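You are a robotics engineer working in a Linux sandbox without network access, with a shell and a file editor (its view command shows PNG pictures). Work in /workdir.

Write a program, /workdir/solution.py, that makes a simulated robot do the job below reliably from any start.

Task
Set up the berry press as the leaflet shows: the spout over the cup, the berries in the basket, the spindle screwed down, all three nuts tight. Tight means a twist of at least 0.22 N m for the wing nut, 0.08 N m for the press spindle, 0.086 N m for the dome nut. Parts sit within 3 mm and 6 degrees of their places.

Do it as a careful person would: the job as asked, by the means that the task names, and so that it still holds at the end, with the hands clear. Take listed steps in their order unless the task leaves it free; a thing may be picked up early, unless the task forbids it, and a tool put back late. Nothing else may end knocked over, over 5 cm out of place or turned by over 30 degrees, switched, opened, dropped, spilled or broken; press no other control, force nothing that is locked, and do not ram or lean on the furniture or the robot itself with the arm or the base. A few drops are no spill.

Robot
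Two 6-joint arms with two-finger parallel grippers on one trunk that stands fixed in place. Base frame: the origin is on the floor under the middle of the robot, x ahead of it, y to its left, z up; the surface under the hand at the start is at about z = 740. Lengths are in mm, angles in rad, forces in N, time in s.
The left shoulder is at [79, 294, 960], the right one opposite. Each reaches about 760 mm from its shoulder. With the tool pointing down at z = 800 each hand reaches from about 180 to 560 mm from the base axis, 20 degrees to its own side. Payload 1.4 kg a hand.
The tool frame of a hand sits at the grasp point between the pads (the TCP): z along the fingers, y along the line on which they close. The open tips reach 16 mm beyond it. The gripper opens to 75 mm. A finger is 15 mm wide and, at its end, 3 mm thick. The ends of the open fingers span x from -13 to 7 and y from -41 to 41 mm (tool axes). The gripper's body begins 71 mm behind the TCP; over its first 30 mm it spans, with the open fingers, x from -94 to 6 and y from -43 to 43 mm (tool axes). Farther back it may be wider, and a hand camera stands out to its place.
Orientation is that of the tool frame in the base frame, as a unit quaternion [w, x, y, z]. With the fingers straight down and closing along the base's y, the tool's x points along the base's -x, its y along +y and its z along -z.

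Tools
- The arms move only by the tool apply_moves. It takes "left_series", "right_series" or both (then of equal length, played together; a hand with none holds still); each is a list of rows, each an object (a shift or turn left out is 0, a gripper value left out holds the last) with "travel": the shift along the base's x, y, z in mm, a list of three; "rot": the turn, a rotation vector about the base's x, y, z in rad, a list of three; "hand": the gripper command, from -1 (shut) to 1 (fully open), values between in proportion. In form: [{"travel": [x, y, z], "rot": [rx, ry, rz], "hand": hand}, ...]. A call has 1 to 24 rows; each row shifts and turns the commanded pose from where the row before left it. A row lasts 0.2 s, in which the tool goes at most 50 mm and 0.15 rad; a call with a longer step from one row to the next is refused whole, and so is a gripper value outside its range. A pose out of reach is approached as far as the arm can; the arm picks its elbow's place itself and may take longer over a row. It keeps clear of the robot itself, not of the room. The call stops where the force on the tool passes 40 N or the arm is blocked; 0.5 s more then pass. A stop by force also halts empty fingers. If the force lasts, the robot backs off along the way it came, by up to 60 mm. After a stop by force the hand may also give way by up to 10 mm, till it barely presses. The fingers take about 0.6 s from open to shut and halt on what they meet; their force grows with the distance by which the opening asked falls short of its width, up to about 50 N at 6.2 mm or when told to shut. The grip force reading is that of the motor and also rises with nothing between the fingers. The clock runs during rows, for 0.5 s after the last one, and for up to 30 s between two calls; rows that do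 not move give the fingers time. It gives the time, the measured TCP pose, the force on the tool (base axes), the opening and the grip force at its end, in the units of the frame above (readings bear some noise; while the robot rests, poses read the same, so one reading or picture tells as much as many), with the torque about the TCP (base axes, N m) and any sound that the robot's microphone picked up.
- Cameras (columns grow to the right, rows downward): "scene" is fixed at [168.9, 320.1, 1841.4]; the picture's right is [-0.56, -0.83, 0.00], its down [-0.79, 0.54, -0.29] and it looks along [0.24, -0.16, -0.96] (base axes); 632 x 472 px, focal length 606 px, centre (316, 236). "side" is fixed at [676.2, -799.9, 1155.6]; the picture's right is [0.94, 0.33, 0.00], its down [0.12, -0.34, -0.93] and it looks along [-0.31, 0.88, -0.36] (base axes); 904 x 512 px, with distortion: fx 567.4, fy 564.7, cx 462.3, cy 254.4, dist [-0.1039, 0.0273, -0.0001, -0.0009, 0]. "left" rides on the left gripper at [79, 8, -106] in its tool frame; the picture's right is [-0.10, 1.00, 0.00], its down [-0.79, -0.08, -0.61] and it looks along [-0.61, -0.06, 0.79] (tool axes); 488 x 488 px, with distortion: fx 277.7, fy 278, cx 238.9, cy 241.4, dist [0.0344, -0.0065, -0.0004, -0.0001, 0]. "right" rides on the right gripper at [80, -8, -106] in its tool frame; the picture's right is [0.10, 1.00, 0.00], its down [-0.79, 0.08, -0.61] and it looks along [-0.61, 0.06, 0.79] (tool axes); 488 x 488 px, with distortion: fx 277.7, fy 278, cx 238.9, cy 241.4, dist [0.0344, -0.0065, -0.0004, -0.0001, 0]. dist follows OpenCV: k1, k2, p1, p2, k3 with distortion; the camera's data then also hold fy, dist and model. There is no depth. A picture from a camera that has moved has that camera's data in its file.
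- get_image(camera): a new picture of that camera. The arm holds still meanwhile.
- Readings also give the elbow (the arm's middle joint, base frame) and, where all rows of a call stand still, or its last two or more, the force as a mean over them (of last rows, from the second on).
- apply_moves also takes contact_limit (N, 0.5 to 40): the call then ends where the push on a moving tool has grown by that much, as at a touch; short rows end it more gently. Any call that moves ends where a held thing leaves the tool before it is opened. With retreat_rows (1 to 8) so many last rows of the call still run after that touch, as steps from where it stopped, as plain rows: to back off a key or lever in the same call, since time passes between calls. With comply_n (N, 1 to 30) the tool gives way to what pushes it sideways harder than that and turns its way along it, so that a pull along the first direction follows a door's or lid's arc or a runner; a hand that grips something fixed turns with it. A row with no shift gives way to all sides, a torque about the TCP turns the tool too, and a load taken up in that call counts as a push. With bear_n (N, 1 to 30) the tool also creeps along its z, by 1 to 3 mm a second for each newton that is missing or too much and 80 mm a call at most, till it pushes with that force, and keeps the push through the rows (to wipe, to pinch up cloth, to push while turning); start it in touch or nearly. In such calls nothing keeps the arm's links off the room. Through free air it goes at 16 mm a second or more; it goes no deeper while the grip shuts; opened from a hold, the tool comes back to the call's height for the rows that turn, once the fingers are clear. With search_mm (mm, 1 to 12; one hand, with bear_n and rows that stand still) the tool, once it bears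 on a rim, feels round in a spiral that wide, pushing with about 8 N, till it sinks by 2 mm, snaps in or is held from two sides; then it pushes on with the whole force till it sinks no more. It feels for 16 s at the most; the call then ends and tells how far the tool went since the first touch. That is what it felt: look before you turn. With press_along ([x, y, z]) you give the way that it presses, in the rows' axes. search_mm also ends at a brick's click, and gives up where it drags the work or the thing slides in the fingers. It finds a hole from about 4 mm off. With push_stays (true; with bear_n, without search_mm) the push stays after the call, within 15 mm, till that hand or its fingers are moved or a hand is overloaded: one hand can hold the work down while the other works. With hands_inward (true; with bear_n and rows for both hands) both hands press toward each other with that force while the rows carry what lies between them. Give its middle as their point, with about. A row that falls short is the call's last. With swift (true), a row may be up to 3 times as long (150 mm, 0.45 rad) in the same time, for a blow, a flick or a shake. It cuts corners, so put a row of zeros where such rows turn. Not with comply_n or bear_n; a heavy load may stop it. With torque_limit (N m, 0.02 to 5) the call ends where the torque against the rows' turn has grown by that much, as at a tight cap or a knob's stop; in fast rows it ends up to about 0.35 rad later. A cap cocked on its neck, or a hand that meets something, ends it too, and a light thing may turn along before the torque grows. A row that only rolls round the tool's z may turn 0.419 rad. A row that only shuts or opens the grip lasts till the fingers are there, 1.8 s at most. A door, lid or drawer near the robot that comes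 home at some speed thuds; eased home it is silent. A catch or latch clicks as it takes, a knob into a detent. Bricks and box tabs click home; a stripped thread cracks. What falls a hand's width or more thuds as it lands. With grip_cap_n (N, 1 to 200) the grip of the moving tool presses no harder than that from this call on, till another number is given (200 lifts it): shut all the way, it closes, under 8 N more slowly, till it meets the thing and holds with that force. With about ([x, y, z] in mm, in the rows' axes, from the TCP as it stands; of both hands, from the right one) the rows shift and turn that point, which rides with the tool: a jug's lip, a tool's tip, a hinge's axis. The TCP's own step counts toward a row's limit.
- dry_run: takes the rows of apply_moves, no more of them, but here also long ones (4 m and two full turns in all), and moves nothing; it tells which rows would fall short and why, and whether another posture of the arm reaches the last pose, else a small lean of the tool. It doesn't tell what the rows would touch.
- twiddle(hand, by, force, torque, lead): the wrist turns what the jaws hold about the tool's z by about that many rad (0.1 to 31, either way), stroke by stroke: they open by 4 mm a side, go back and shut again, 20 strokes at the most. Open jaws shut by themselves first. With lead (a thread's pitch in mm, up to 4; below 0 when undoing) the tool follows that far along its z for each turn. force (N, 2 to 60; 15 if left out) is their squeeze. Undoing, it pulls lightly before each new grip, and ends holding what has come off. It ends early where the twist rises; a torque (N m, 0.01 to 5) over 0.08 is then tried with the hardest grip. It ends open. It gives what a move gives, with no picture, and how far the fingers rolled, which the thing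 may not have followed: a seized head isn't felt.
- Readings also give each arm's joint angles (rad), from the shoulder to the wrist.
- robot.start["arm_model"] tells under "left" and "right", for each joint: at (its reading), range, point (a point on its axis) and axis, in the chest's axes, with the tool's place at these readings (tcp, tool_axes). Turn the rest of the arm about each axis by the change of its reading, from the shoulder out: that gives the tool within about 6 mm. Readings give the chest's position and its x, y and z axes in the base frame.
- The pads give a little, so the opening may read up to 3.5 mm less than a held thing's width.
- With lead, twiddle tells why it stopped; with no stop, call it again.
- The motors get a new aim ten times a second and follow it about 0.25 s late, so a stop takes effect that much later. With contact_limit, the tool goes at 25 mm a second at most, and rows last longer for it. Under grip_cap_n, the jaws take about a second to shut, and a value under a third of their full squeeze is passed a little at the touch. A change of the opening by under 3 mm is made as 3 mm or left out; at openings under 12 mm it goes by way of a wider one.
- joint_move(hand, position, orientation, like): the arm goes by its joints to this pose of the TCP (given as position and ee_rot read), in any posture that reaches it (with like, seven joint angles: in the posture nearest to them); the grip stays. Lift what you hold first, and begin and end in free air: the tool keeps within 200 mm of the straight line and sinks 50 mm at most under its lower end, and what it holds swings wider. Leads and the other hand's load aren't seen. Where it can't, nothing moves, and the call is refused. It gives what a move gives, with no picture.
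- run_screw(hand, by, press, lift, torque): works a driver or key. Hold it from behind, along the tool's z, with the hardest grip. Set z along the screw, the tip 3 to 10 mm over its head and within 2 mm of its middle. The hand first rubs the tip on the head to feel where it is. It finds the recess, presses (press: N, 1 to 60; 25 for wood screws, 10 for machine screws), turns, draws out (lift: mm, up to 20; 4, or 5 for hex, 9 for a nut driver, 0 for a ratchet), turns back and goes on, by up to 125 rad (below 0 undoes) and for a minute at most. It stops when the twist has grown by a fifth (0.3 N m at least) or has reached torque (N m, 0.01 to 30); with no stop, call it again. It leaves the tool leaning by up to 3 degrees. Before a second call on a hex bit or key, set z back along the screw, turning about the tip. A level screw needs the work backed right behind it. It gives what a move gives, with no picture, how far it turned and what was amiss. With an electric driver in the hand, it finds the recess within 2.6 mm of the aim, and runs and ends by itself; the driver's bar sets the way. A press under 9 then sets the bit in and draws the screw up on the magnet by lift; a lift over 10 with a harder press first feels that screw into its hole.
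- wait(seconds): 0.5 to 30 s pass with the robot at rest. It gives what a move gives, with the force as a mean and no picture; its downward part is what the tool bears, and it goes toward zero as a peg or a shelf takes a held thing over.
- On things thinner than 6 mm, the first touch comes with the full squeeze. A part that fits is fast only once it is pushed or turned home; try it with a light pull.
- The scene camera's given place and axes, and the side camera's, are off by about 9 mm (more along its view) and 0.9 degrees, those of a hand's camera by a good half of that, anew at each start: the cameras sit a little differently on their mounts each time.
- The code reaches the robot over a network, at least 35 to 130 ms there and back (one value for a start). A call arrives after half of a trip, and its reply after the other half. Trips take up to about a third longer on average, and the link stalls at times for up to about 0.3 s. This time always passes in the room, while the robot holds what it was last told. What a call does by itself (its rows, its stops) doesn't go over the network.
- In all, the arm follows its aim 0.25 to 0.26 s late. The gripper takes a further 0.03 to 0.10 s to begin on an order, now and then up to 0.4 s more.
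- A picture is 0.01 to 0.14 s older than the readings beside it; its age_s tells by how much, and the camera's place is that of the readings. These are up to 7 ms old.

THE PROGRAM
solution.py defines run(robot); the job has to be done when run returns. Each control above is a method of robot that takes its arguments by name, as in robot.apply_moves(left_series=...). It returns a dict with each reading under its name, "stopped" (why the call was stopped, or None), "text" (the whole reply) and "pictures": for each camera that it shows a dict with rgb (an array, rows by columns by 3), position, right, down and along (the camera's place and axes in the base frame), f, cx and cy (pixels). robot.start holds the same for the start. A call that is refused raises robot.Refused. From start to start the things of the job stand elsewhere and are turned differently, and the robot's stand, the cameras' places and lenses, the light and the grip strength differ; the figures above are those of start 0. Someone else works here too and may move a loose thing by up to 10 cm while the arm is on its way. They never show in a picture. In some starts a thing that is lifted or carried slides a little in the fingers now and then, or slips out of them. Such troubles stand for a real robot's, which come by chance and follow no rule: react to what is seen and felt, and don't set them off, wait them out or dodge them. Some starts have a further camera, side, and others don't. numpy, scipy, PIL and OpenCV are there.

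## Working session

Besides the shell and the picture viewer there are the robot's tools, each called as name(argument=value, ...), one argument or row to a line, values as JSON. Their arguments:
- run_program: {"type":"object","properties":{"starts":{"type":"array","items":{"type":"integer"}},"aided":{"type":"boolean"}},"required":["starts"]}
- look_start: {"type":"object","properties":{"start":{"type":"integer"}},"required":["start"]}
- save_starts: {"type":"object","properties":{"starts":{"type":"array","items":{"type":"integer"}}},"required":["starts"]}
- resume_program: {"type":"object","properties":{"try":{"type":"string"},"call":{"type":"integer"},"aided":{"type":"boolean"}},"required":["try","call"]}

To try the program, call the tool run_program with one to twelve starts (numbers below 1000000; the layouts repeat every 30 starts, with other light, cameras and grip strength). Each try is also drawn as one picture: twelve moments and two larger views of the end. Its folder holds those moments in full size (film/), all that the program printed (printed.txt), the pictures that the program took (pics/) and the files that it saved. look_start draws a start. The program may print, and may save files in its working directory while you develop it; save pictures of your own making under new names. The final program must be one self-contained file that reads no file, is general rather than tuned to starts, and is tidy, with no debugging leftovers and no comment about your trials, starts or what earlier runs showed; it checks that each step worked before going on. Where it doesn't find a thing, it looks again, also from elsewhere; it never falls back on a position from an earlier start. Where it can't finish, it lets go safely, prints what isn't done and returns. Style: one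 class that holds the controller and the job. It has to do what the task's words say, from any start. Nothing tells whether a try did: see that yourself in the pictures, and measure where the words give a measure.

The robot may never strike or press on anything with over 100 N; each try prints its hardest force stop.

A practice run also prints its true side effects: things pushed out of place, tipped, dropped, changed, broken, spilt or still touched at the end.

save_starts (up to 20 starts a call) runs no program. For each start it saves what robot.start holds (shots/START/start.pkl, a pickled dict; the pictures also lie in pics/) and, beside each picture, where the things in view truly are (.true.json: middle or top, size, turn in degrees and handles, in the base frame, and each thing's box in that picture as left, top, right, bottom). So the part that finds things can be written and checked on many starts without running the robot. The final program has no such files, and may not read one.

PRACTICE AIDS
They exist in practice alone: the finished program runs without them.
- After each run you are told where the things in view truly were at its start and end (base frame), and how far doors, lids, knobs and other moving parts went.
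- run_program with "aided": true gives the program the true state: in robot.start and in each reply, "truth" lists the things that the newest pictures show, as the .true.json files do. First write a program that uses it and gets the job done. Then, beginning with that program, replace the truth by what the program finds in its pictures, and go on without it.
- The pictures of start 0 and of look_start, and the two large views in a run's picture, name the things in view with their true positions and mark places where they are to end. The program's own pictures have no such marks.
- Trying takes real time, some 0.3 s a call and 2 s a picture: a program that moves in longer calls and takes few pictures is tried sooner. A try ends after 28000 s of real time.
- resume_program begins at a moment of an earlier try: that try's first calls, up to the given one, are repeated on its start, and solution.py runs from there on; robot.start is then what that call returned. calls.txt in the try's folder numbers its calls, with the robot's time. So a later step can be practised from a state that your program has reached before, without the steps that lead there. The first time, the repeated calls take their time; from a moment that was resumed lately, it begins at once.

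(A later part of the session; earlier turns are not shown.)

```bash
cd /workdir && cat src/p5*.py src/p6*.py
```

```text
# ---------------------------------------------------------------- the job

RELAY_COST = 9
CATCH = 0.5
SEARCH = [(0, 0), (0, 0), (0, 0), (2, 0), (-2, 0), (0, 2), (0, -2), (0, 0), (2.5, 2.2), (-2.5, -2.2), (2.5, -2.2), (-2.5, 2.2)]

# A part's way in one hand: the tool's pose on it at the start, then the poses of part and tool at the end.
Leg = namedtuple("Leg", "cost arm grip grasp place tool last")
# A straight pull on the post at this x of the frame, and the spots through which the frame goes.
Pull = namedtuple("Pull", "arm post heading length spots")


class Trouble(Exception):
    """A step did not go as it should."""


class BerryPress:
    def __init__(self, robot):
        self.robot = robot
        self.left, self.right = self.arms = Arm("left", slice(0, 10)), Arm("right", slice(10, 20))
        names = ["frame", "holder", "leaflet", *STEPS]
        self.parts = {name: Part(name, slice(20 + 3 * i, 23 + 3 * i)) for i, name in enumerate(names)}
        self.frame = self.parts["frame"]
        self.covariance = np.diag(np.concatenate([ERROR_SPREAD, ERROR_SPREAD, np.ones(3 * len(names))]) ** 2)
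        self.table = flat(*find_table(View(robot.start["pictures"]["scene"])))
        self.reply = None
        self.read(robot.start)
        for arm in self.arms:
            arm.command = arm.forward(arm.q)

    # ------------------------------------------------------------ controls

    def read(self, reply):
        self.reply = reply
        for arm in self.arms:
            w, *v = unit(np.array(reply[arm.name + "_ee_rot"], float))
            R = rot_exp(2 * np.arctan2(norm(v), w) * unit(np.array(v)))
            arm.q = arm.inverse(pose(R, reply[arm.name + "_position"]))
            arm.gap = reply[arm.name + "_finger_gap"]
        return reply

    def force(self, arm):
        return np.array(self.reply[arm.name + "_contact_force"], float)

    def twist(self, arm):
        return self.reply[arm.name + "_moment"][2]

    def send(self, arm, commands, gaps=None, **options):
        """Commands a series of readings, a row for each. Returns why it stopped, if it did."""
        rows, last = [], arm.command
        for i, q in enumerate(commands):
            T = arm.forward(np.clip(q, JOINT_LOW - (0, 0, 0.03, 0, 0, 0), JOINT_HIGH))
            step = offset(T, last)
            n = int(max(norm(step[:3]) / 49, norm(step[3:]) / (0.44 if options.get("swift") else 0.148))) + 1
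            row = {"travel": (step[:3] / n).tolist(), "rot": (step[3:] / n).tolist()}
            if gaps is not None and gaps[i] is not None:
                row["hand"] = float(np.clip(gaps[i] / 37.5 - 1, -1, 1))
            rows += [row] * n
            last = T
        for i in range(0, len(rows), 24):
            arm.calls += 1
            if self.read(self.robot.apply_moves(**{arm.name + "_series": rows[i:i + 24]}, **options))["stopped"]:
                arm.command = arm.forward(arm.q)
                return self.reply["stopped"]
        arm.command = last
        return None

    def resync(self, arm):
        """The robot's commanded pose creeps from call to call; this sets it to what it is meant to be."""
        v = rot_log(arm.command[:3, :3])
        turn = [float(np.cos(norm(v) / 2)), *(np.sin(norm(v) / 2) * unit(v)).tolist()]
        try:
            self.read(self.robot.joint_move(hand=arm.name, position=arm.command[:3, 3].tolist(), orientation=turn,
                                            like=self.reply[arm.name + "_joint angles"]))
            arm.calls = 0
        except self.robot.Refused:
            pass

    def commands(self, arm, path, force=0):
        """The commands that lead the joints through these readings against friction and the load's weight."""
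        force = force + UP * (arm.load.weight if arm.load else 0)
        commands, ways, path = [], np.zeros(6), np.array([arm.q, *path])
        for i, q in enumerate(path[1:]):
            ahead = path[i + 1:] - path[i]
            far = np.abs(ahead) > 0.003
            ways = np.where(far.any(0), np.sign(ahead[far.argmax(0), range(6)]), ways)
            commands.append(q + ways * arm.friction(q) + arm.push(q, force))
        return commands

    def follow(self, arm, path, gap=None, force=0, **options):
        """Leads the joints through a series of readings; a stop on the way is trouble."""
        stopped = self.send(arm, self.commands(arm, path, force), [gap] * len(path), **options)
        if stopped:
            raise Trouble("the %s arm was stopped: %s" % (arm.name, stopped))

    @staticmethod
    def straight(arm, start, end, pace):
        """Readings along a straight line, about pace mm apart and closer toward the end."""
        step = offset(end, start)
        n = int(max(norm(step[:3]) / pace, norm(step[3:]) / 0.12)) + 1
        shares = [*np.arange(1, n) / n, 1 - 0.45 / n, 1 - 0.15 / n, 1] if norm(step[:3]) > 5 * n else np.arange(1, n + 1) / n
        return [arm.solve(nudged(start, step * share)) for share in shares]

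    def slide(self, arm, T, pace=15.0, **options):
        self.follow(arm, self.straight(arm, arm.tool(), T, pace), **options)

    def land(self, arm, T, lead=(), tolerance=2.0):
        """Follows the readings in lead, then comes down on the pose T; again if it ends too high or aside."""
        target = T
        for _ in range(3):
            self.follow(arm, [*lead, *(arm.solve(shifted(target, h * UP)) for h in (8, 4, 1.5, 0))])
            miss = offset(T, arm.tool())[:3]
            print("   land", miss)
            if np.abs(miss).max() < tolerance:
                break
            target, lead = shifted(target, 0.6 * miss), [arm.solve(shifted(T, 9 * UP))]
        return miss

    def fingers(self, arm, gap, squeeze=200):
        self.send(arm, [arm.q, arm.q], [None, gap], grip_cap_n=squeeze)

    # ------------------------------------------------------------ where things are

    def pose_of(self, part):
        for arm in self.arms:
            if arm.load is part:
                return arm.tool() @ arm.load_pose
        if part.seat is not None:
            return self.pose_of(self.frame) @ part.seat
        return None if part.spot is None else flat(*part.spot) @ part.rest

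    def standing(self, but=()):
        """The parts with known places that are in no hand."""
        return [part for part in self.parts.values()
                if (part.spot is not None or part.seat is not None) and part not in but]

    def unsettle(self, part, spread, turn):
        """Forgets what is known of a part's spot, but for this much."""
        self.covariance[part.slot] = self.covariance[:, part.slot] = 0
        self.covariance[part.slot, part.slot] = np.diag([spread, spread, turn]) ** 2

    def look(self, arm):
        view = View(self.robot.get_image(camera=arm.name)["pictures"][arm.name], arm.tool() @ arm.mount)
        view.blockers = [(finger_solids(arm.gap, 1.2) + [RAIL], arm.tool())]
        return view

    def screens(self, view, part, T):
        """The other parts that may hide this one."""
        eye = view.T[:3, 3]
        found = []
        for other in self.standing([part]) + [arm.load for arm in self.arms if arm.load not in (None, part)]:
            place = self.pose_of(other)
            ray, to = T[:3, 3] - eye, place[:3, 3] - eye
            if norm(to - ray * np.clip(to @ ray / (ray @ ray), 0, 1)) < part.size + other.size:
                found.append((other.solids, place))
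        return found

    def fit_mount(self, arm, pictures):
        """Finds where the camera sits on the hand from the fingers in (picture, opening) pairs."""
        nominal = arm.mount
        prior = np.diag(1 / np.array([4, 4, 4, 0.005, 0.005, 0.005]) ** 2)
        views = [(View(picture), finger_solids(gap)) for picture, gap in pictures]
        for spread in (12, 9, 6, 4, 3, 2, 1.5, 1, 1):
            rows = []
            for view, solids in views:
                view.T = arm.mount
                points, pixels, normals, weights = view.samples(solids, pose())
                distance, clear = view.nearest_edges(pixels, normals, spread)
                G = np.stack([((pixels - view.project(points + 0.01 * e)) * normals).sum(1) * 100 for e in np.eye(3)], 1)
                rows.append(np.column_stack([G, np.cross(points - arm.mount[:3, 3], G), distance, weights * clear]))
            rows = np.vstack(rows)
            J, distance, x = rows[:, :6], rows[:, 6], np.zeros(6)
            for _ in range(4):
                trust = rows[:, 7] / (1 + (2 * (distance - J @ x) / spread) ** 2) ** 1.5 * 1.3 / spread ** 2
                x = np.linalg.solve(J.T * trust @ J + prior, J.T * trust @ distance - prior @ offset(arm.mount, nominal))
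            arm.mount = nudged(arm.mount, x)
        return (rows[:, 7] * (np.abs(distance - J @ x) < 0.7)).sum() / rows[:, 7].sum()

    def expect(self, arm, part):
        """How a part's seeming pose depends on what is unknown, and the covariance of that pose."""
        p = self.pose_of(part)[:3, 3]
        J = arm.jacobian(arm.q, p)
        H = np.zeros((6, len(self.covariance)))
        H[:, arm.slot] = -np.hstack([J, J[:, 1:5] * arm.levers(arm.q)])
        H[:, part.slot] = np.transpose([np.eye(6)[0], np.eye(6)[1], [part.spot[1] - p[1], p[0] - part.spot[0], 0, 0, 0, 1]])
        return H, H @ self.covariance @ H.T + J * PLAY ** 2 @ J.T + np.diag([0.3] * 3 + [0.003] * 3) ** 2

    def sight(self, arm, view, part, enough=0.35):
        """Fits a part on the table to a hand's picture, and learns from it about the part and the arm.

        Returns where the part is for this hand, or None where it isn't seen as expected.
        """
        mean = self.pose_of(part)
        H, S = self.expect(arm, part)
        others = self.screens(view, part, mean)
        radius = np.clip(2.5 * np.sqrt(max(S[0, 0], S[1, 1])), 4, 45)
        turn = 0 if part.yaws > 4 else min(2.5 * np.sqrt(S[5, 5]), PI)
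        step = min(3 / part.size, 0.2) * (1 + turn)
        poses = [flat(*part.spot + (0, 0, k * step)) @ part.rest for k in np.arange(-(turn // step), turn // step + 1)]
        heights = np.array([-1.5, 0, 1.5]) * np.sqrt(S[2, 2]) if S[2, 2] > 9 else [0]
        found = view.search(part.solids, poses, disc_of_shifts(radius, max(1.0, radius / 22), heights), others)
        if not found:
            return None
        spreads = (6, 4, 3, 2, 1.5, 1, 1) if S[3, 3] + S[4, 4] > 0.02 ** 2 and part.size > 60 else (3, 2, 1.5, 1.2, 1, 1)
        T, left, share = view.fit(part.solids, found[0][1], mean, S, others, spreads)
        x = offset(T, mean)
        self.note(view, part, T, others, share, x, x @ inv(S) @ x)
        if share < enough or x @ inv(S) @ x > 30:
            return None
        gain = self.covariance @ H.T @ inv(S)
        self.covariance -= gain @ (S - left) @ gain.T
        change, before = gain @ x, arm.tool()
        for each in self.arms:
            each.errors += change[each.slot]
        for each in self.parts.values():
            if each.spot is not None:
                each.spot += change[each.slot]
        shift = arm.tool() @ inv(before)
        view.T = shift @ view.T
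        view.blockers = [(solids, shift @ place) for solids, place in view.blockers]
        return shift @ T

    def refit(self, view, part, mean, spread, lean, turn, axes=np.eye(3)):
        """Fits a part that is near the pose mean. Returns its pose, and the share of its edges found."""
        others = self.screens(view, part, mean)
        covariance = np.diag([0, 0, 0, lean, lean, turn]) ** 2.0
        covariance[:3, :3] = axes * np.square(spread) @ axes.T
        shifts = disc_of_shifts(2.5, 0.25) * spread @ axes.T
        step = 2 / part.size
        poses = [mean @ pose(rot_z(k * step)) for k in np.arange(-(2 * turn // step), 2 * turn // step + 1)]
        found = view.search(part.solids, poses, shifts, others)
        if not found:
            return mean, 0.0
        T, _, share = view.fit(part.solids, found[0][1], mean, covariance, others)
        self.note(view, part, T, others, share, offset(T, mean), 0)
        return T, share

    def note(self, *_):
        pass

    # ------------------------------------------------------------ keeping clear

    def clearance(self, balls, but=(), extra=()):
        """How far each ball (x, y, z, r) is from the table, the things on it and the walls that may border it."""
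        points, radii = balls[:, :3], balls[:, 3]
        beyond = np.abs(points) - STAND
        stand = norm(np.maximum(beyond, 0), axis=1) + np.minimum(beyond.max(1), 0)
        x, y, z = apply(inv(self.table), points).T
        gaps = np.minimum(np.min([z, stand, TABLE_HALF[0] - x, TABLE_HALF[1] - np.abs(y)], 0) - radii, 60)
        for part, T in [(part, self.pose_of(part)) for part in self.standing(but)] + list(extra):
            near = norm(points - T[:3, 3], axis=1) - radii < part.size + 40
            if near.any():
                local = apply(inv(T), points[near])
                gaps[near] = np.min([gaps[near], *[solid.distance(local) - radii[near] for solid in part.solids]], 0)
        return gaps

    def room(self, arm, path, gap, but=(), load=True):
        """For each reading of a path, how far the arm, its hand and its load are from anything."""
        hand = hand_balls(gap)
        if arm.load and load:
            cloud = apply(arm.load_pose, arm.load.cloud)
            hand = np.vstack([hand, np.column_stack([cloud, np.ones(len(cloud))])])
        balls = []
        for q in path:
            T, links = arm.chain(q + arm.error(q))
            balls.append(np.vstack([moved_balls(T, hand), links]))
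        return self.clearance(np.vstack(balls), but).reshape(len(path), -1).min(1)

    @staticmethod
    def raised(arm, T, z):
        """Readings with the tool at height z above T, leant out or drawn back as far as it takes."""
        T = shifted(T, (z - T[2, 3]) * UP)
        outward, aside, _ = rot_z(arm.bearing(T[:3, 3])).T
        choices = sorted(((lean, back) for lean in range(0, 50, 3) for back in range(0, 200, 15)),
                         key=lambda c: 3 * c[0] + c[1])
        poses = np.array([shifted(turned(T, T[:3, 3], -aside * lean * DEG), -back * outward) for lean, back in choices])
        slack = arm.slack(poses)
        return arm.solve(poses[np.argmax(np.minimum(slack, 0.15))])

    def route(self, arm, goal, gap):
        """Corner readings of a clear way to the pose goal: up, across and down again."""
        start, end = arm.tool(), arm.solve(goal)
        hang = 16 if arm.load is None else max(16, *(start[2, 3] - apply(start @ arm.load_pose, arm.load.cloud)[:, 2]))
        low, top = TABLE + 85 + hang, max(start[2, 3], goal[2, 3])
        near = norm(offset(goal, start)[:3]) < 70
        best = -1e3, None
        for z in [None] * bool(near) + [*np.arange(max(low, top), max(top + 90, TABLE + 250 + hang), 20)]:
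            legs = [[] if z is None else [self.raised(arm, T, h) for h in np.arange(z, T[2, 3] + 8, -30)]
                    for T in (start, goal)]
            corners = np.array([arm.q, *legs[0][::-1], *legs[1], end])
            path, way = self.resample(arm, corners, 10, 0.1)
            room = self.room(arm, path, gap)
            first, last = np.minimum(room[[0, -1]], 0.7 * room[[0, -1]]) - 1
            wanted = np.minimum(18, np.minimum(first + 0.2 * way, last + 0.2 * (way[-1] - way)))
            if (room >= wanted).all():
                return corners
            best = max(best, ((room - wanted).min(), corners), key=lambda item: item[0])
        if best[0] < -10:
            raise Trouble("no clear way for the %s arm" % arm.name)
        return best[1]

    @staticmethod
    def resample(arm, corners, mm, rad, ease=False):
        """Readings along the corners, at most so far apart, and the way in mm to each."""
        points = np.array([arm.forward(q)[:3, 3] for q in corners])
        turns = np.abs(np.diff(corners, axis=0)) * (2.2, 2.2, 2, 1.3, 1.3, 1)
        marks = np.append(0, np.cumsum(np.maximum(norm(np.diff(points, axis=0), axis=1) / mm, turns.max(1) / rad) + 1e-6))
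        n = int(marks[-1]) + 1
        ticks = np.arange(n + 1.0)
        if ease:
            ticks = np.unique(np.clip([0.35, *np.arange(1, n - 0.9), n - 0.9, n - 0.4, n - 0.12, n], 0.35, n))
        ticks *= marks[-1] / n
        return np.stack([np.interp(ticks, marks, joint) for joint in corners.T], 1), ticks * mm

    def travel(self, arm, goal, gap=None):
        """Takes the tool to the pose goal on a clear way, and sets the opening once it is under way."""
        for _ in range(3):
            corners = self.route(arm, goal, max(gap or 0, arm.gap))
            path = list(self.resample(arm, corners, 42, 0.3, ease=True)[0])
            gaps = [None if i < min(2, len(path) - 1) else gap for i in range(len(path))]
            stopped = self.send(arm, self.commands(arm, path), gaps, swift=True)
            if stopped:
                raise Trouble("the %s arm was stopped: %s" % (arm.name, stopped))
            there = norm(offset(arm.tool(), goal) * (1, 1, 1, 200, 200, 200)) < 22
            if not there:
                print("   fell short", show(offset(arm.tool(), goal)), arm.q)
                arm.command = arm.forward(arm.q)
            if arm.calls > 5 or not there:
                self.resync(arm)
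            if there:
                return
        raise Trouble("the %s arm fell short" % arm.name)

    def home(self, arm):
        """Where a hand waits: high, drawn in, and as far to its side as the walls allow."""
        for heading in np.arange(50, 0, -12) * DEG * arm.side:
            T = pose(aim(heading, 5 * DEG), arm.base + rot_z(heading) @ (215, 0, 35))
            if self.room(arm, [arm.solve(T)], 75).min() > 35:
                break
        return T

    def make_way(self, arm):
        """Parks the other arm."""
        other = self.right if arm is self.left else self.left
        if norm(offset(other.tool(), self.home(other))[:3]) > 30:
            self.travel(other, self.home(other))

    # ------------------------------------------------------------ choosing holds

    @staticmethod
    def hold_costs(arm, grip, poses, rise):
        """The cost of each hold (grasp, turn) on a part at these poses; infinite where it is out of reach."""
        tools = np.asarray(poses)[..., None, None, :, :] @ grip.grasps
        slack = np.minimum(arm.slack(tools), arm.slack(shifted(tools, rise * UP)))
        lowest = (tools[..., 2, :3] @ BODY[:, :3].T + tools[..., 2, 3:] - BODY[:, 3]).min(-1)
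        able = (slack > 0.03) & (np.abs(tools[..., 2, 1]) < 0.15) & (lowest > TABLE + 1.5)
        lean = np.arctan2(-tools[..., 2, 0], -tools[..., 2, 2])
        cost = ((lean - 8 * DEG) / (30 * DEG)) ** 2 + 0.15 / np.maximum(slack, 0.03) + 0.1 * arm.solve(tools)[..., 5] ** 2
        return np.where(able, cost, np.inf)

    def clear_hold(self, arm, part, T, grasps, costs, rise, gap):
        """The cheapest of the grasps that touches nothing else, as (cost, tool pose), or None."""
        best = None
        for turn in np.argsort(costs):
            if not np.isfinite(costs[turn]) or best and costs[turn] > best[0]:
                break
            tool = T @ grasps[turn]
            balls = np.vstack([moved_balls(tool, hand_balls(gap)), arm.chain(arm.inverse(tool))[1]])
            balls = np.vstack([balls + (0, 0, z, 0) for z in np.linspace(0, rise, int(rise / 25) + 2)])
            high = balls[:, 2] - balls[:, 3] > tool[2, 3] - 4
            gaps = self.clearance(balls, [part])
            if gaps.min() > -1.5 and gaps[high].min() > 3:
                option = costs[turn] + 12 / min(gaps[high].min(), 24), tool
                best = option if best is None or option[0] < best[0] else best
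        return best

    def clear_holds(self, arm, part, grip, poses, rise, gap):
        """For each grasp its least cost at any of the poses, and the (part's pose, tool's pose) of that."""
        costs = self.hold_costs(arm, grip, poses, rise)
        least, holds = np.full(len(grip.grasps), np.inf), {}
        for k, grasps in enumerate(grip.grasps):
            for i in np.argsort(costs[:, k].min(1)):
                if costs[i, k].min() < least[k]:
                    option = self.clear_hold(arm, part, poses[i], grasps, costs[i, k], rise, gap)
                    if option and option[0] < least[k]:
                        least[k], holds[k] = option[0], (poses[i], option[1])
        return least, holds

    def free_spots(self, part, keep_out=()):
        """Poses at which a part may be put down on the table, and a cost for each."""
        grid = np.array([(x, y) for x in range(200, 640, 30) for y in range(-480, 481, 30)], float)
        taken = [other.footprint(self.pose_of(other)) for other in self.standing([part])] + list(keep_out)
        poses, costs = [], []
        for yaw in np.arange(0, 2 * PI / part.yaws - 1e-6, 30 * DEG):
            rim = part.footprint(pose(rot_z(yaw)) @ part.rest)
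            points = grid[:, None] + np.vstack([rim, rim.mean(0)])
            free = np.min([outside(outline, points).min(1) for outline in taken], 0)
            for i in np.flatnonzero((free > 18) & (outside(self.area, points).max(1) < -5)):
                poses.append(flat(*grid[i], yaw) @ part.rest)
                costs.append(60 / min(free[i], 70) + norm(grid[i] - part.spot[:2]) / 400)
        some = np.argsort(costs)[::len(costs) * part.grip.grasps[..., 0, 0].size // 150000 + 1]
        return np.array(poses)[some], np.array(costs)[some]

    def plan_carry(self, part, ends, keep_out=()):
        """The first leg of the cheapest way to an end, by way of the table where need be.

        ends gives for each arm the cost and the hold of each grasp at the end of the way.
        """
        here = self.pose_of(part)

        def takes_with(grip):
            return {arm: self.clear_holds(arm, part, grip, [here], part.lift(grip), grip.open) for arm in self.arms}

        def spot_costs_with(grip):
            return np.array([self.hold_costs(arm, grip, spots, part.lift(grip)) for arm in self.arms])

        takes = takes_with(part.grip)
        legs = [Leg(takes[arm][0][k] + ends[arm][0][k], arm, part.grip, inv(here) @ takes[arm][1][k][1], *ends[arm][1][k], True)
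                for arm in self.arms for k in takes[arm][1] if k in ends[arm][1]]
        if min([leg.cost for leg in legs], default=np.inf) > RELAY_COST:
            spots, spot_costs = self.free_spots(part, keep_out)
            costs = spot_costs_with(part.grip)
            onward = np.array([ends[arm][0] for arm in self.arms])[:, None]
            for _ in range(3):
                rest = (costs.min(3) + onward).min((0, 2)) + spot_costs + RELAY_COST
                onward = np.minimum(onward, (costs.min(3) + rest[:, None]).min(1, keepdims=True))
            for grip in part.grips:
                if grip is not part.grip:
                    if any(leg.grip is part.grip for leg in legs):
                        break
                    takes, costs = takes_with(grip), spot_costs_with(grip)
                totals = np.array([takes[arm][0] for arm in self.arms])[:, None] + costs.min(3) + rest[:, None]
                for i, spot, k in zip(*np.unravel_index(np.argsort(totals, None)[:150], totals.shape)):
                    arm = self.arms[i]
                    option = np.isfinite(totals[i, spot, k]) and self.clear_hold(
                        arm, part, spots[spot], grip.grasps[k], costs[i, spot, k], part.lift(grip), grip.open)
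                    if option:
                        legs.append(Leg(totals[i, spot, k], arm, grip, inv(here) @ takes[arm][1][k][1], spots[spot], option[1], False))
                        break
        if not legs:
            raise Trouble("no hand can carry the " + part.name)
        return min(legs, key=lambda leg: leg.cost)
```

```bash
cd /workdir && cat src/p7*.py src/p8*.py
```

```text
    # ------------------------------------------------------------ taking and putting down

    def take(self, arm, part, grip, grasp):
        """Takes a part from the table; grasp is the tool's pose in the part's frame."""
        lift = part.lift(grip) * UP
        self.make_way(arm)
        for _ in range(3):
            self.travel(arm, shifted(self.pose_of(part) @ grasp, lift), grip.open)
            self.unsettle(part, 10, 0.15)
            T = self.sight(arm, self.look(arm), part, part.enough)
            if T is None:
                raise Trouble("the %s is not where it was" % part.name)
            miss = offset(shifted(T @ grasp, lift), arm.tool())
            if norm(miss[:2]) < 12 and norm(miss[3:]) < 0.2:
                break
        ray = unit(T[:3, 3] - (arm.tool() @ arm.mount)[:3, 3])
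        lead = self.straight(arm, arm.tool(), shifted(T @ grasp, 0.6 * lift), 15)
        lead += [arm.solve(shifted(T @ grasp, h * UP)) for h in np.arange(0.6 * lift[2] - 8, 14, -8)]
        if grip.grounded:
            self.peck(arm, T @ grasp, 8, lead)
            error = self.depth_error(ray, arm.tool()[2, 3] - (T @ grasp)[2, 3], 3)
            T = shifted(T, error)
            print("   touch", error)
            if norm(offset(arm.tool(), T @ grasp)[:2]) > 2:
                self.peck(arm, T @ grasp)
        else:
            self.land(arm, T @ grasp, lead, 2.5)
        self.pick_up(arm, part, grip, T, grasp)

    def pick_up(self, arm, part, grip, T, grasp):
        """Shuts the fingers on a part at the pose T, and lifts it."""
        print("   at grasp", show(offset(arm.tool(), T @ grasp)))
        self.fingers(arm, 0, grip.squeeze)
        print("   gap", arm.gap, show(offset(arm.tool(), T @ grasp)), self.force(arm))
        if not grip.fits(arm.gap):
            raise Trouble("the fingers missed the " + part.name)
        held = inv(arm.tool()) @ T
        arm.load, arm.grip, part.spot, part.seat = part, grip, None, None
        arm.load_pose = arm.load_guess = shifted(held, (0, -(held @ grasp)[1, 3], 0))
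        self.slide(arm, shifted(arm.tool(), 0.5 * part.lift(grip) * UP))

    def feel_load(self, arm, view):
        """Finds from a picture how the load sits between the fingers."""
        part, tool = arm.load, arm.tool()
        across = unit(tool[:3, 1] * (1, 1, 0))
        axes = np.transpose([np.cross(across, UP), across, UP])
        turn = 0.02 if part.turns < 24 else 0.001
        T, share = self.refit(view, part, tool @ arm.load_guess, (2, 0.7, 0.6 if arm.grip.grounded else 1.2), 0.02, turn, axes)
        if share > part.enough:
            arm.load_pose = inv(tool) @ T

    def let_go(self, arm, spare, rise):
        """Opens the fingers and lifts the hand off. Returns the pose at which the part was left."""
        T, arm.load = self.pose_of(arm.load), None
        self.fingers(arm, min(arm.grip.width + spare, 75))
        self.slide(arm, shifted(arm.tool(), rise * UP))
        return T

    def put_down(self, arm, T, tool):
        """Sets the load on the table at the pose T, with the tool at about this pose."""
        part = arm.load
        self.travel(arm, shifted(tool, 18 * UP))
        self.feel_load(arm, self.look(arm))
        spot = *(T @ inv(part.rest))[:2, 3], yaw_of(self.pose_of(part) @ inv(part.rest))
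        goal = flat(*spot) @ part.rest @ inv(arm.load_pose)
        self.slide(arm, shifted(goal, -5 * UP), 6)
        print("   put", show(offset(arm.tool(), goal)), self.force(arm))
        left = self.let_go(arm, arm.grip.spare, part.lift(arm.grip)) @ inv(part.rest)
        part.spot = np.array([*left[:2, 3], yaw_of(left)])
        self.unsettle(part, 5, 0.1)

    def set_aside(self, part, keep_out):
        """Moves a part to a free spot outside these outlines."""
        leg = self.plan_carry(part, {arm: (np.zeros(len(part.grip.grasps)), {}) for arm in self.arms}, keep_out)
        print("ASIDE", part.name, leg.arm.name, leg.place[:3, 3])
        self.take(leg.arm, part, leg.grip, leg.grasp)
        self.put_down(leg.arm, leg.place, leg.tool)

    # ------------------------------------------------------------ fitting

    def seat_for(self, part):
        """Where in the frame a part is to end."""
        return pose(p=np.add(part.step.place, self.parts[part.step.on].seat[:3, 3] if part.step.on else 0))

    def end_holds(self, part):
        """For each arm, the costs and the holds with which it can let go of a part at its place."""
        step = part.step
        yaws = np.arange(0, PI, 15 * DEG) if part.kind == "wing" else [0]
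        poses = [self.pose_of(self.frame) @ self.seat_for(part) @ pose(rot_z(yaw), step.release * UP) for yaw in yaws]
        return {arm: self.clear_holds(arm, part, part.grip, poses, step.entry - step.release + 15, part.grip.width + 9)
                for arm in self.arms}

    def fetch(self, part):
        """Takes a part, by way of the table where need be. Returns the arm, and the part's turn in the frame."""
        for _ in range(5):
            _, arm, grip, grasp, T, tool, last = self.plan_carry(part, self.end_holds(part))
            print("PLAN", part.name, arm.name, "last" if last else T[:3, 3], "lean %.0f" % (np.arctan2(-tool[2, 0], -tool[2, 2]) / DEG), arm.solve(tool), self.robot.t)
            self.take(arm, part, grip, grasp)
            if last:
                return arm, yaw_of(inv(self.pose_of(self.frame)) @ tool @ inv(grasp))
            self.put_down(arm, T, tool)
        raise Trouble("the %s could not be brought to the frame" % part.name)

    def look_at_press(self, arm, name=None):
        """Finds the frame in a new picture, and the named part on it. Returns the view and the frame's pose."""
        view = self.look(arm)
        frame = self.sight(arm, view, self.frame, 0.25)
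        frame = self.pose_of(self.frame) if frame is None else frame
        if name:
            part = self.parts[name]
            T, share = self.refit(view, part, frame @ part.seat, (1.2, 1.2, 0.5), 0.005, 0.01 if part.turns < 24 else 0.001)
            if share > 0.3:
                part.seat[:2, 3] = (inv(frame) @ T)[:2, 3]
        return view, frame

    def aim_at_seat(self, arm, yaw):
        """From a new picture, the tool's pose that has the load on its seat with this turn."""
        view, frame = self.look_at_press(arm, arm.load.step.on)
        self.feel_load(arm, view)
        return frame @ self.seat_for(arm.load) @ pose(rot_z(yaw)) @ inv(arm.load_pose)

    def line_up(self, arm, yaw):
        """Hovers with the load over what takes it. Returns the tool's pose for the seat."""
        height = arm.load.step.entry + 11
        tool = self.pose_of(self.frame) @ self.seat_for(arm.load) @ pose(rot_z(yaw)) @ inv(arm.load_pose)
        self.travel(arm, shifted(tool, height * UP))
        for _ in range(3):
            tool = self.aim_at_seat(arm, yaw)
            miss = offset(shifted(tool, height * UP), arm.tool())
            print("   line up", show(miss))
            if norm(miss[:2]) < 4 and norm(miss[3:]) < 0.035 and abs(miss[2]) < 6:
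                break
            self.follow(arm, [arm.solve(shifted(tool, (height + h) * UP)) for h in (7, 4, 1.5, 0)])
        return tool

    def peck(self, arm, rim, depth=5, lead=()):
        """Comes straight down from a little above the pose rim, and bears lightly on what is there."""
        now = arm.tool()
        if now[2, 3] < rim[2, 3] + 6:
            self.follow(arm, [arm.solve(shifted(now, h * UP)) for h in np.arange(rim[2, 3] - now[2, 3] + 9, 0, -6)[::-1]])
            self.resync(arm)
            lead = self.straight(arm, arm.tool(), shifted(rim, 12 * UP), 15)
        self.follow(arm, [*lead, *(arm.solve(shifted(rim, h * UP)) for h in (11, 7, 4, 1.5, -0.5, -0.6 * depth, -depth))])

    @staticmethod
    def depth_error(ray, height, doubt):
        """How far off a thing is that was felt this much higher than seen, given the doubt about its depth along ray."""
        height, spread = np.clip(height, -7, 7), doubt ** 2 * ray[2] * ray
        return np.append(spread[:2] * height / (spread[2] + 0.7), height)

    def wiggle(self, arm, radius):
        """Presses the load down lightly while it circles and rocks a little."""
        T, centre, path = arm.tool(), self.pose_of(arm.load)[:3, 3], []
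        for k in range(1, 18):
            u = min(k / 8, (17 - k) / 3, 1) * rot_z(k * 2 * PI / 6.5)[:, 0]
            path.append(arm.solve(shifted(turned(T, centre, 1.5 * DEG * u), radius * u)))
        self.follow(arm, path, force=-3 * UP)

    def sink(self, arm, z):
        """Lowers the load till the tool is at this height or goes no farther."""
        for _ in range(4):
            before = arm.tool()[2, 3]
            if before < z + 0.5:
                break
            self.slide(arm, shifted(arm.tool(), (z - before - 3) * UP), 6)
            if arm.tool()[2, 3] > z + 0.5:
                self.wiggle(arm, 1.5)
            print("   sink", arm.tool()[2, 3] - z, self.force(arm))
            if arm.tool()[2, 3] > before - 1:
                break

    def work_in(self, arm, yaw):
        """Feels the load into what takes it, and turns it onto its thread if it has one."""
        part, step = arm.load, arm.load.step
        tool = self.line_up(arm, yaw)
        ray = unit(self.pose_of(part)[:3, 3] - (arm.tool() @ arm.mount)[:3, 3])
        ahead = unit(ray * (1, 1, 0))
        margin = min((step.entry - step.release) / 2, 3)
        for a, b in SEARCH:
            self.peck(arm, shifted(tool, step.entry * UP + a * ahead + b * np.cross(UP, ahead)))
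            x = offset(arm.tool(), tool)
            if step.entry > step.release:
                self.wiggle(arm, 3)
            print("   work in", a, b, show(x)[:3], show(offset(arm.tool(), tool)), "entry", step.entry, self.force(arm))
            if arm.tool()[2, 3] < tool[2, 3] + step.entry - margin:
                self.sink(arm, tool[2, 3] + step.release)
            tool = self.aim_at_seat(arm, yaw)
            miss = offset(arm.tool(), tool)
            print("   seen", show(miss))
            if part.kind in THREADS:
                if norm(miss[:2]) < 3 and self.catch_thread(arm):
                    return
            elif miss[2] < step.release + margin and norm(miss[:2]) < step.play + 1:
                return
            if miss[2] > step.entry - 3:
                tool = shifted(tool, self.depth_error(ray, miss[2] - step.entry, 2 if part.size < 30 else 1))
        raise Trouble("the %s does not go in" % part.name)

    def inspect(self, arm, part):
        """Looks at a part on the frame. Returns how it lies from its seat, or None where it isn't seen."""
        view, frame = self.look_at_press(arm)
        spread = (0.5, 0.5, 3) if part.kind in THREADS else (1.5, 1.5, 2)
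        T, share = self.refit(view, part, frame @ part.seat, spread, 0.015, 0.03 if part.turns < 24 else 0.001)
        if share < part.enough:
            return None
        part.seat = inv(frame) @ T
        miss = offset(part.seat, self.seat_for(part))
        miss[5] = wrap(yaw_of(part.seat), 2 * PI / part.turns) * (part.turns < 24 and part.kind not in THREADS)
        print("   SEAT", part.name, show(np.r_[miss[:3], lean_of(part.seat), 0, miss[5]]))
        return np.append(miss[:3], (lean_of(part.seat), miss[5]))

    # ------------------------------------------------------------ screwing

    @staticmethod
    def arc(arm, T, centre, start, end, step=0.14):
        """Readings that turn the pose T about the upright through centre, from one angle to another."""
        angles = np.linspace(start, end, int(abs(end - start) / step) + 2)[1:]
        return [arm.solve(turned(T, centre, angle * UP)) for angle in angles]

    def swing(self, arm, part, T, centre):
        """The longest run of angles, as (low, high), through which the hand at T can turn about centre."""
        angles = np.arange(-120, 121, 5) * DEG + wrap(arm.bearing(centre) - yaw_of(T) - PI)
        tools = np.array([turned(T, centre, a * UP) for a in angles])
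        able = np.minimum(arm.slack(tools), arm.slack(shifted(tools, 10 * UP))) > 0.035
        if able.any():
            able[able] = self.room(arm, arm.solve(tools[able]), part.grip.width + 20, [part], False) > 0
        runs = [run for run in np.split(np.arange(len(able)), np.flatnonzero(np.diff(able)) + 1) if able[run[0]]]
        return tuple(angles[max(runs, key=len)[[0, -1]]]) if runs else (0, 0)

    def room_to_catch(self, arm, yaw):
        """The turn nearest to yaw from which the hand can screw its load on a little."""
        T = self.pose_of(self.frame) @ self.seat_for(arm.load) @ pose(rot_z(yaw), arm.load.step.release * UP)
        low, high = self.swing(arm, arm.load, T @ inv(arm.load_pose), T[:3, 3])
        return yaw + np.clip(0, low + CATCH, high)

    def catch_thread(self, arm):
        """Turns the load on a little. Returns whether it then stays put under a light pull."""
        self.follow(arm, self.arc(arm, arm.tool(), self.pose_of(arm.load)[:3, 3], 0, -CATCH, 0.1), force=-2.5 * UP)
        before = arm.q
        self.follow(arm, [before] * 3, force=7 * UP)
        rise = arm.tool()[2, 3] - arm.tool(before)[2, 3]
        print("   pull", rise)
        if rise < 5:
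            self.follow(arm, [before] * 3)
        return rise < 5

    def screwing_hold(self, part):
        """The arm and the hold that turn a part farthest in a stroke, and the angles of that stroke."""
        options, T = [], self.pose_of(part)
        for arm, lean in product(self.arms, np.array([15, 10, 20, 5, 26, 33]) * DEG):
            tool = T @ pinch(THREADS[part.kind].grip * UP, 0, lean, 3)
            low, high = self.swing(arm, part, tool, T[:3, 3])
            options.append((min(high - low, 205 * DEG) - abs(lean - 15 * DEG), arm, tool, low, high))
        return max(options, key=lambda option: option[0])[1:]

    def stroke(self, arm, thread, hold, centre, start, end, push):
        """Turns the gripped part from one angle toward another. Returns the angle reached, and whether it's tight.

        The twist that the robot reads holds its joints' friction too, so it has to be well above the one asked for.
        """
        angle, firm = start, 0
        while angle > end + 0.03:
            path = self.arc(arm, hold, centre, angle, end, 0.2)
            stopped = self.send(arm, self.commands(arm, path, -push * UP), torque_limit=0.07 + 0.5 * thread.tight, swift=True)
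            angle = angle + wrap(yaw_of(arm.tool()) - yaw_of(hold) - angle + PI / 2) - PI / 2 if stopped else end
            print("   stroke %.0f %.0f" % (angle / DEG, end / DEG), self.twist(arm), stopped and stopped[:70], arm.tool()[2, 3] - hold[2, 3])
            if not stopped and self.twist(arm) < 0.17:
                break
            for step in range(16):
                self.follow(arm, self.arc(arm, hold, centre, angle, angle - 0.05, 0.03), force=-push * UP)
                angle -= 0.05
                print("      step", self.twist(arm))
                firm += self.twist(arm) > 1.3 * thread.tight + 0.13
                if firm > 3 or self.twist(arm) > thread.tight + 0.4:
                    return angle, True
                if not firm and (angle < end - 0.1 or step > 1 and self.twist(arm) < 0.13):
                    break
        return angle, False

    def screw_down(self, part):
        """Turns a part that has taken on its thread, stroke by stroke, till it is tight on its seat."""
        thread, seat = THREADS[part.kind], self.seat_for(part)
        arm, hold, low, high = self.screwing_hold(part)
        print("SCREW", part.name, arm.name, "lean %.0f" % (lean_of(hold) / DEG - 180), low / DEG, high / DEG)
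        if part.kind == "wing":
            low = (low + high - PI) / 2
        first = part.seat
        grasp = inv(self.pose_of(part)) @ hold
        self.make_way(arm)
        yaw, angle = 0.0, None
        for stroke in range(int((first[2, 3] - seat[2, 3] + 5) / thread.pitch * 2 * PI / np.clip(high - low, 1, PI)) + 4):
            start = min(low + 0.15 + (yaw - low - 0.15) % PI, high) if part.kind == "wing" else high
            if angle is None:
                T = self.pose_of(self.frame) @ pose(first[:3, :3], part.seat[:3, 3])
                self.travel(arm, shifted(turned(T @ grasp, T[:3, 3], start * UP), 25 * UP), thread.open)
                frame = self.look_at_press(arm)[1]
            T = frame @ pose(first[:3, :3], part.seat[:3, 3])
            hold, centre = T @ grasp, T[:3, 3]
            if angle is not None:
                self.follow(arm, self.arc(arm, shifted(hold, 4 * UP), centre, angle, start, 0.35), swift=True)
            self.land(arm, turned(hold, centre, start * UP), tolerance=2.5)
            self.fingers(arm, 0)
            print("   regrip", arm.gap, self.robot.t)
            if not part.grip.fits(arm.gap):
                raise Trouble("the fingers missed the " + part.name)
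            angle, tight = self.stroke(arm, thread, hold, centre, start, low, 2 * (stroke < 2))
            yaw = angle
            z = max(part.seat[2, 3] - (start - angle) / (2 * PI) * thread.pitch, seat[2, 3])
            part.seat = pose(first[:3, :3] @ rot_z(yaw), (*seat[:2, 3], z))
            self.fingers(arm, thread.open)
            if arm.calls > 8:
                self.resync(arm)
            if tight:
                self.slide(arm, shifted(arm.tool(), 35 * UP))
                miss, angle = self.inspect(arm, part), None
                print("   count", z - seat[2, 3])
                if min(z - seat[2, 3], np.inf if miss is None else miss[2]) < 2:
                    part.seat = pose(first[:3, :3] @ rot_z(yaw), seat[:3, 3])
                    return
        raise Trouble("the %s does not get tight" % part.name)
```

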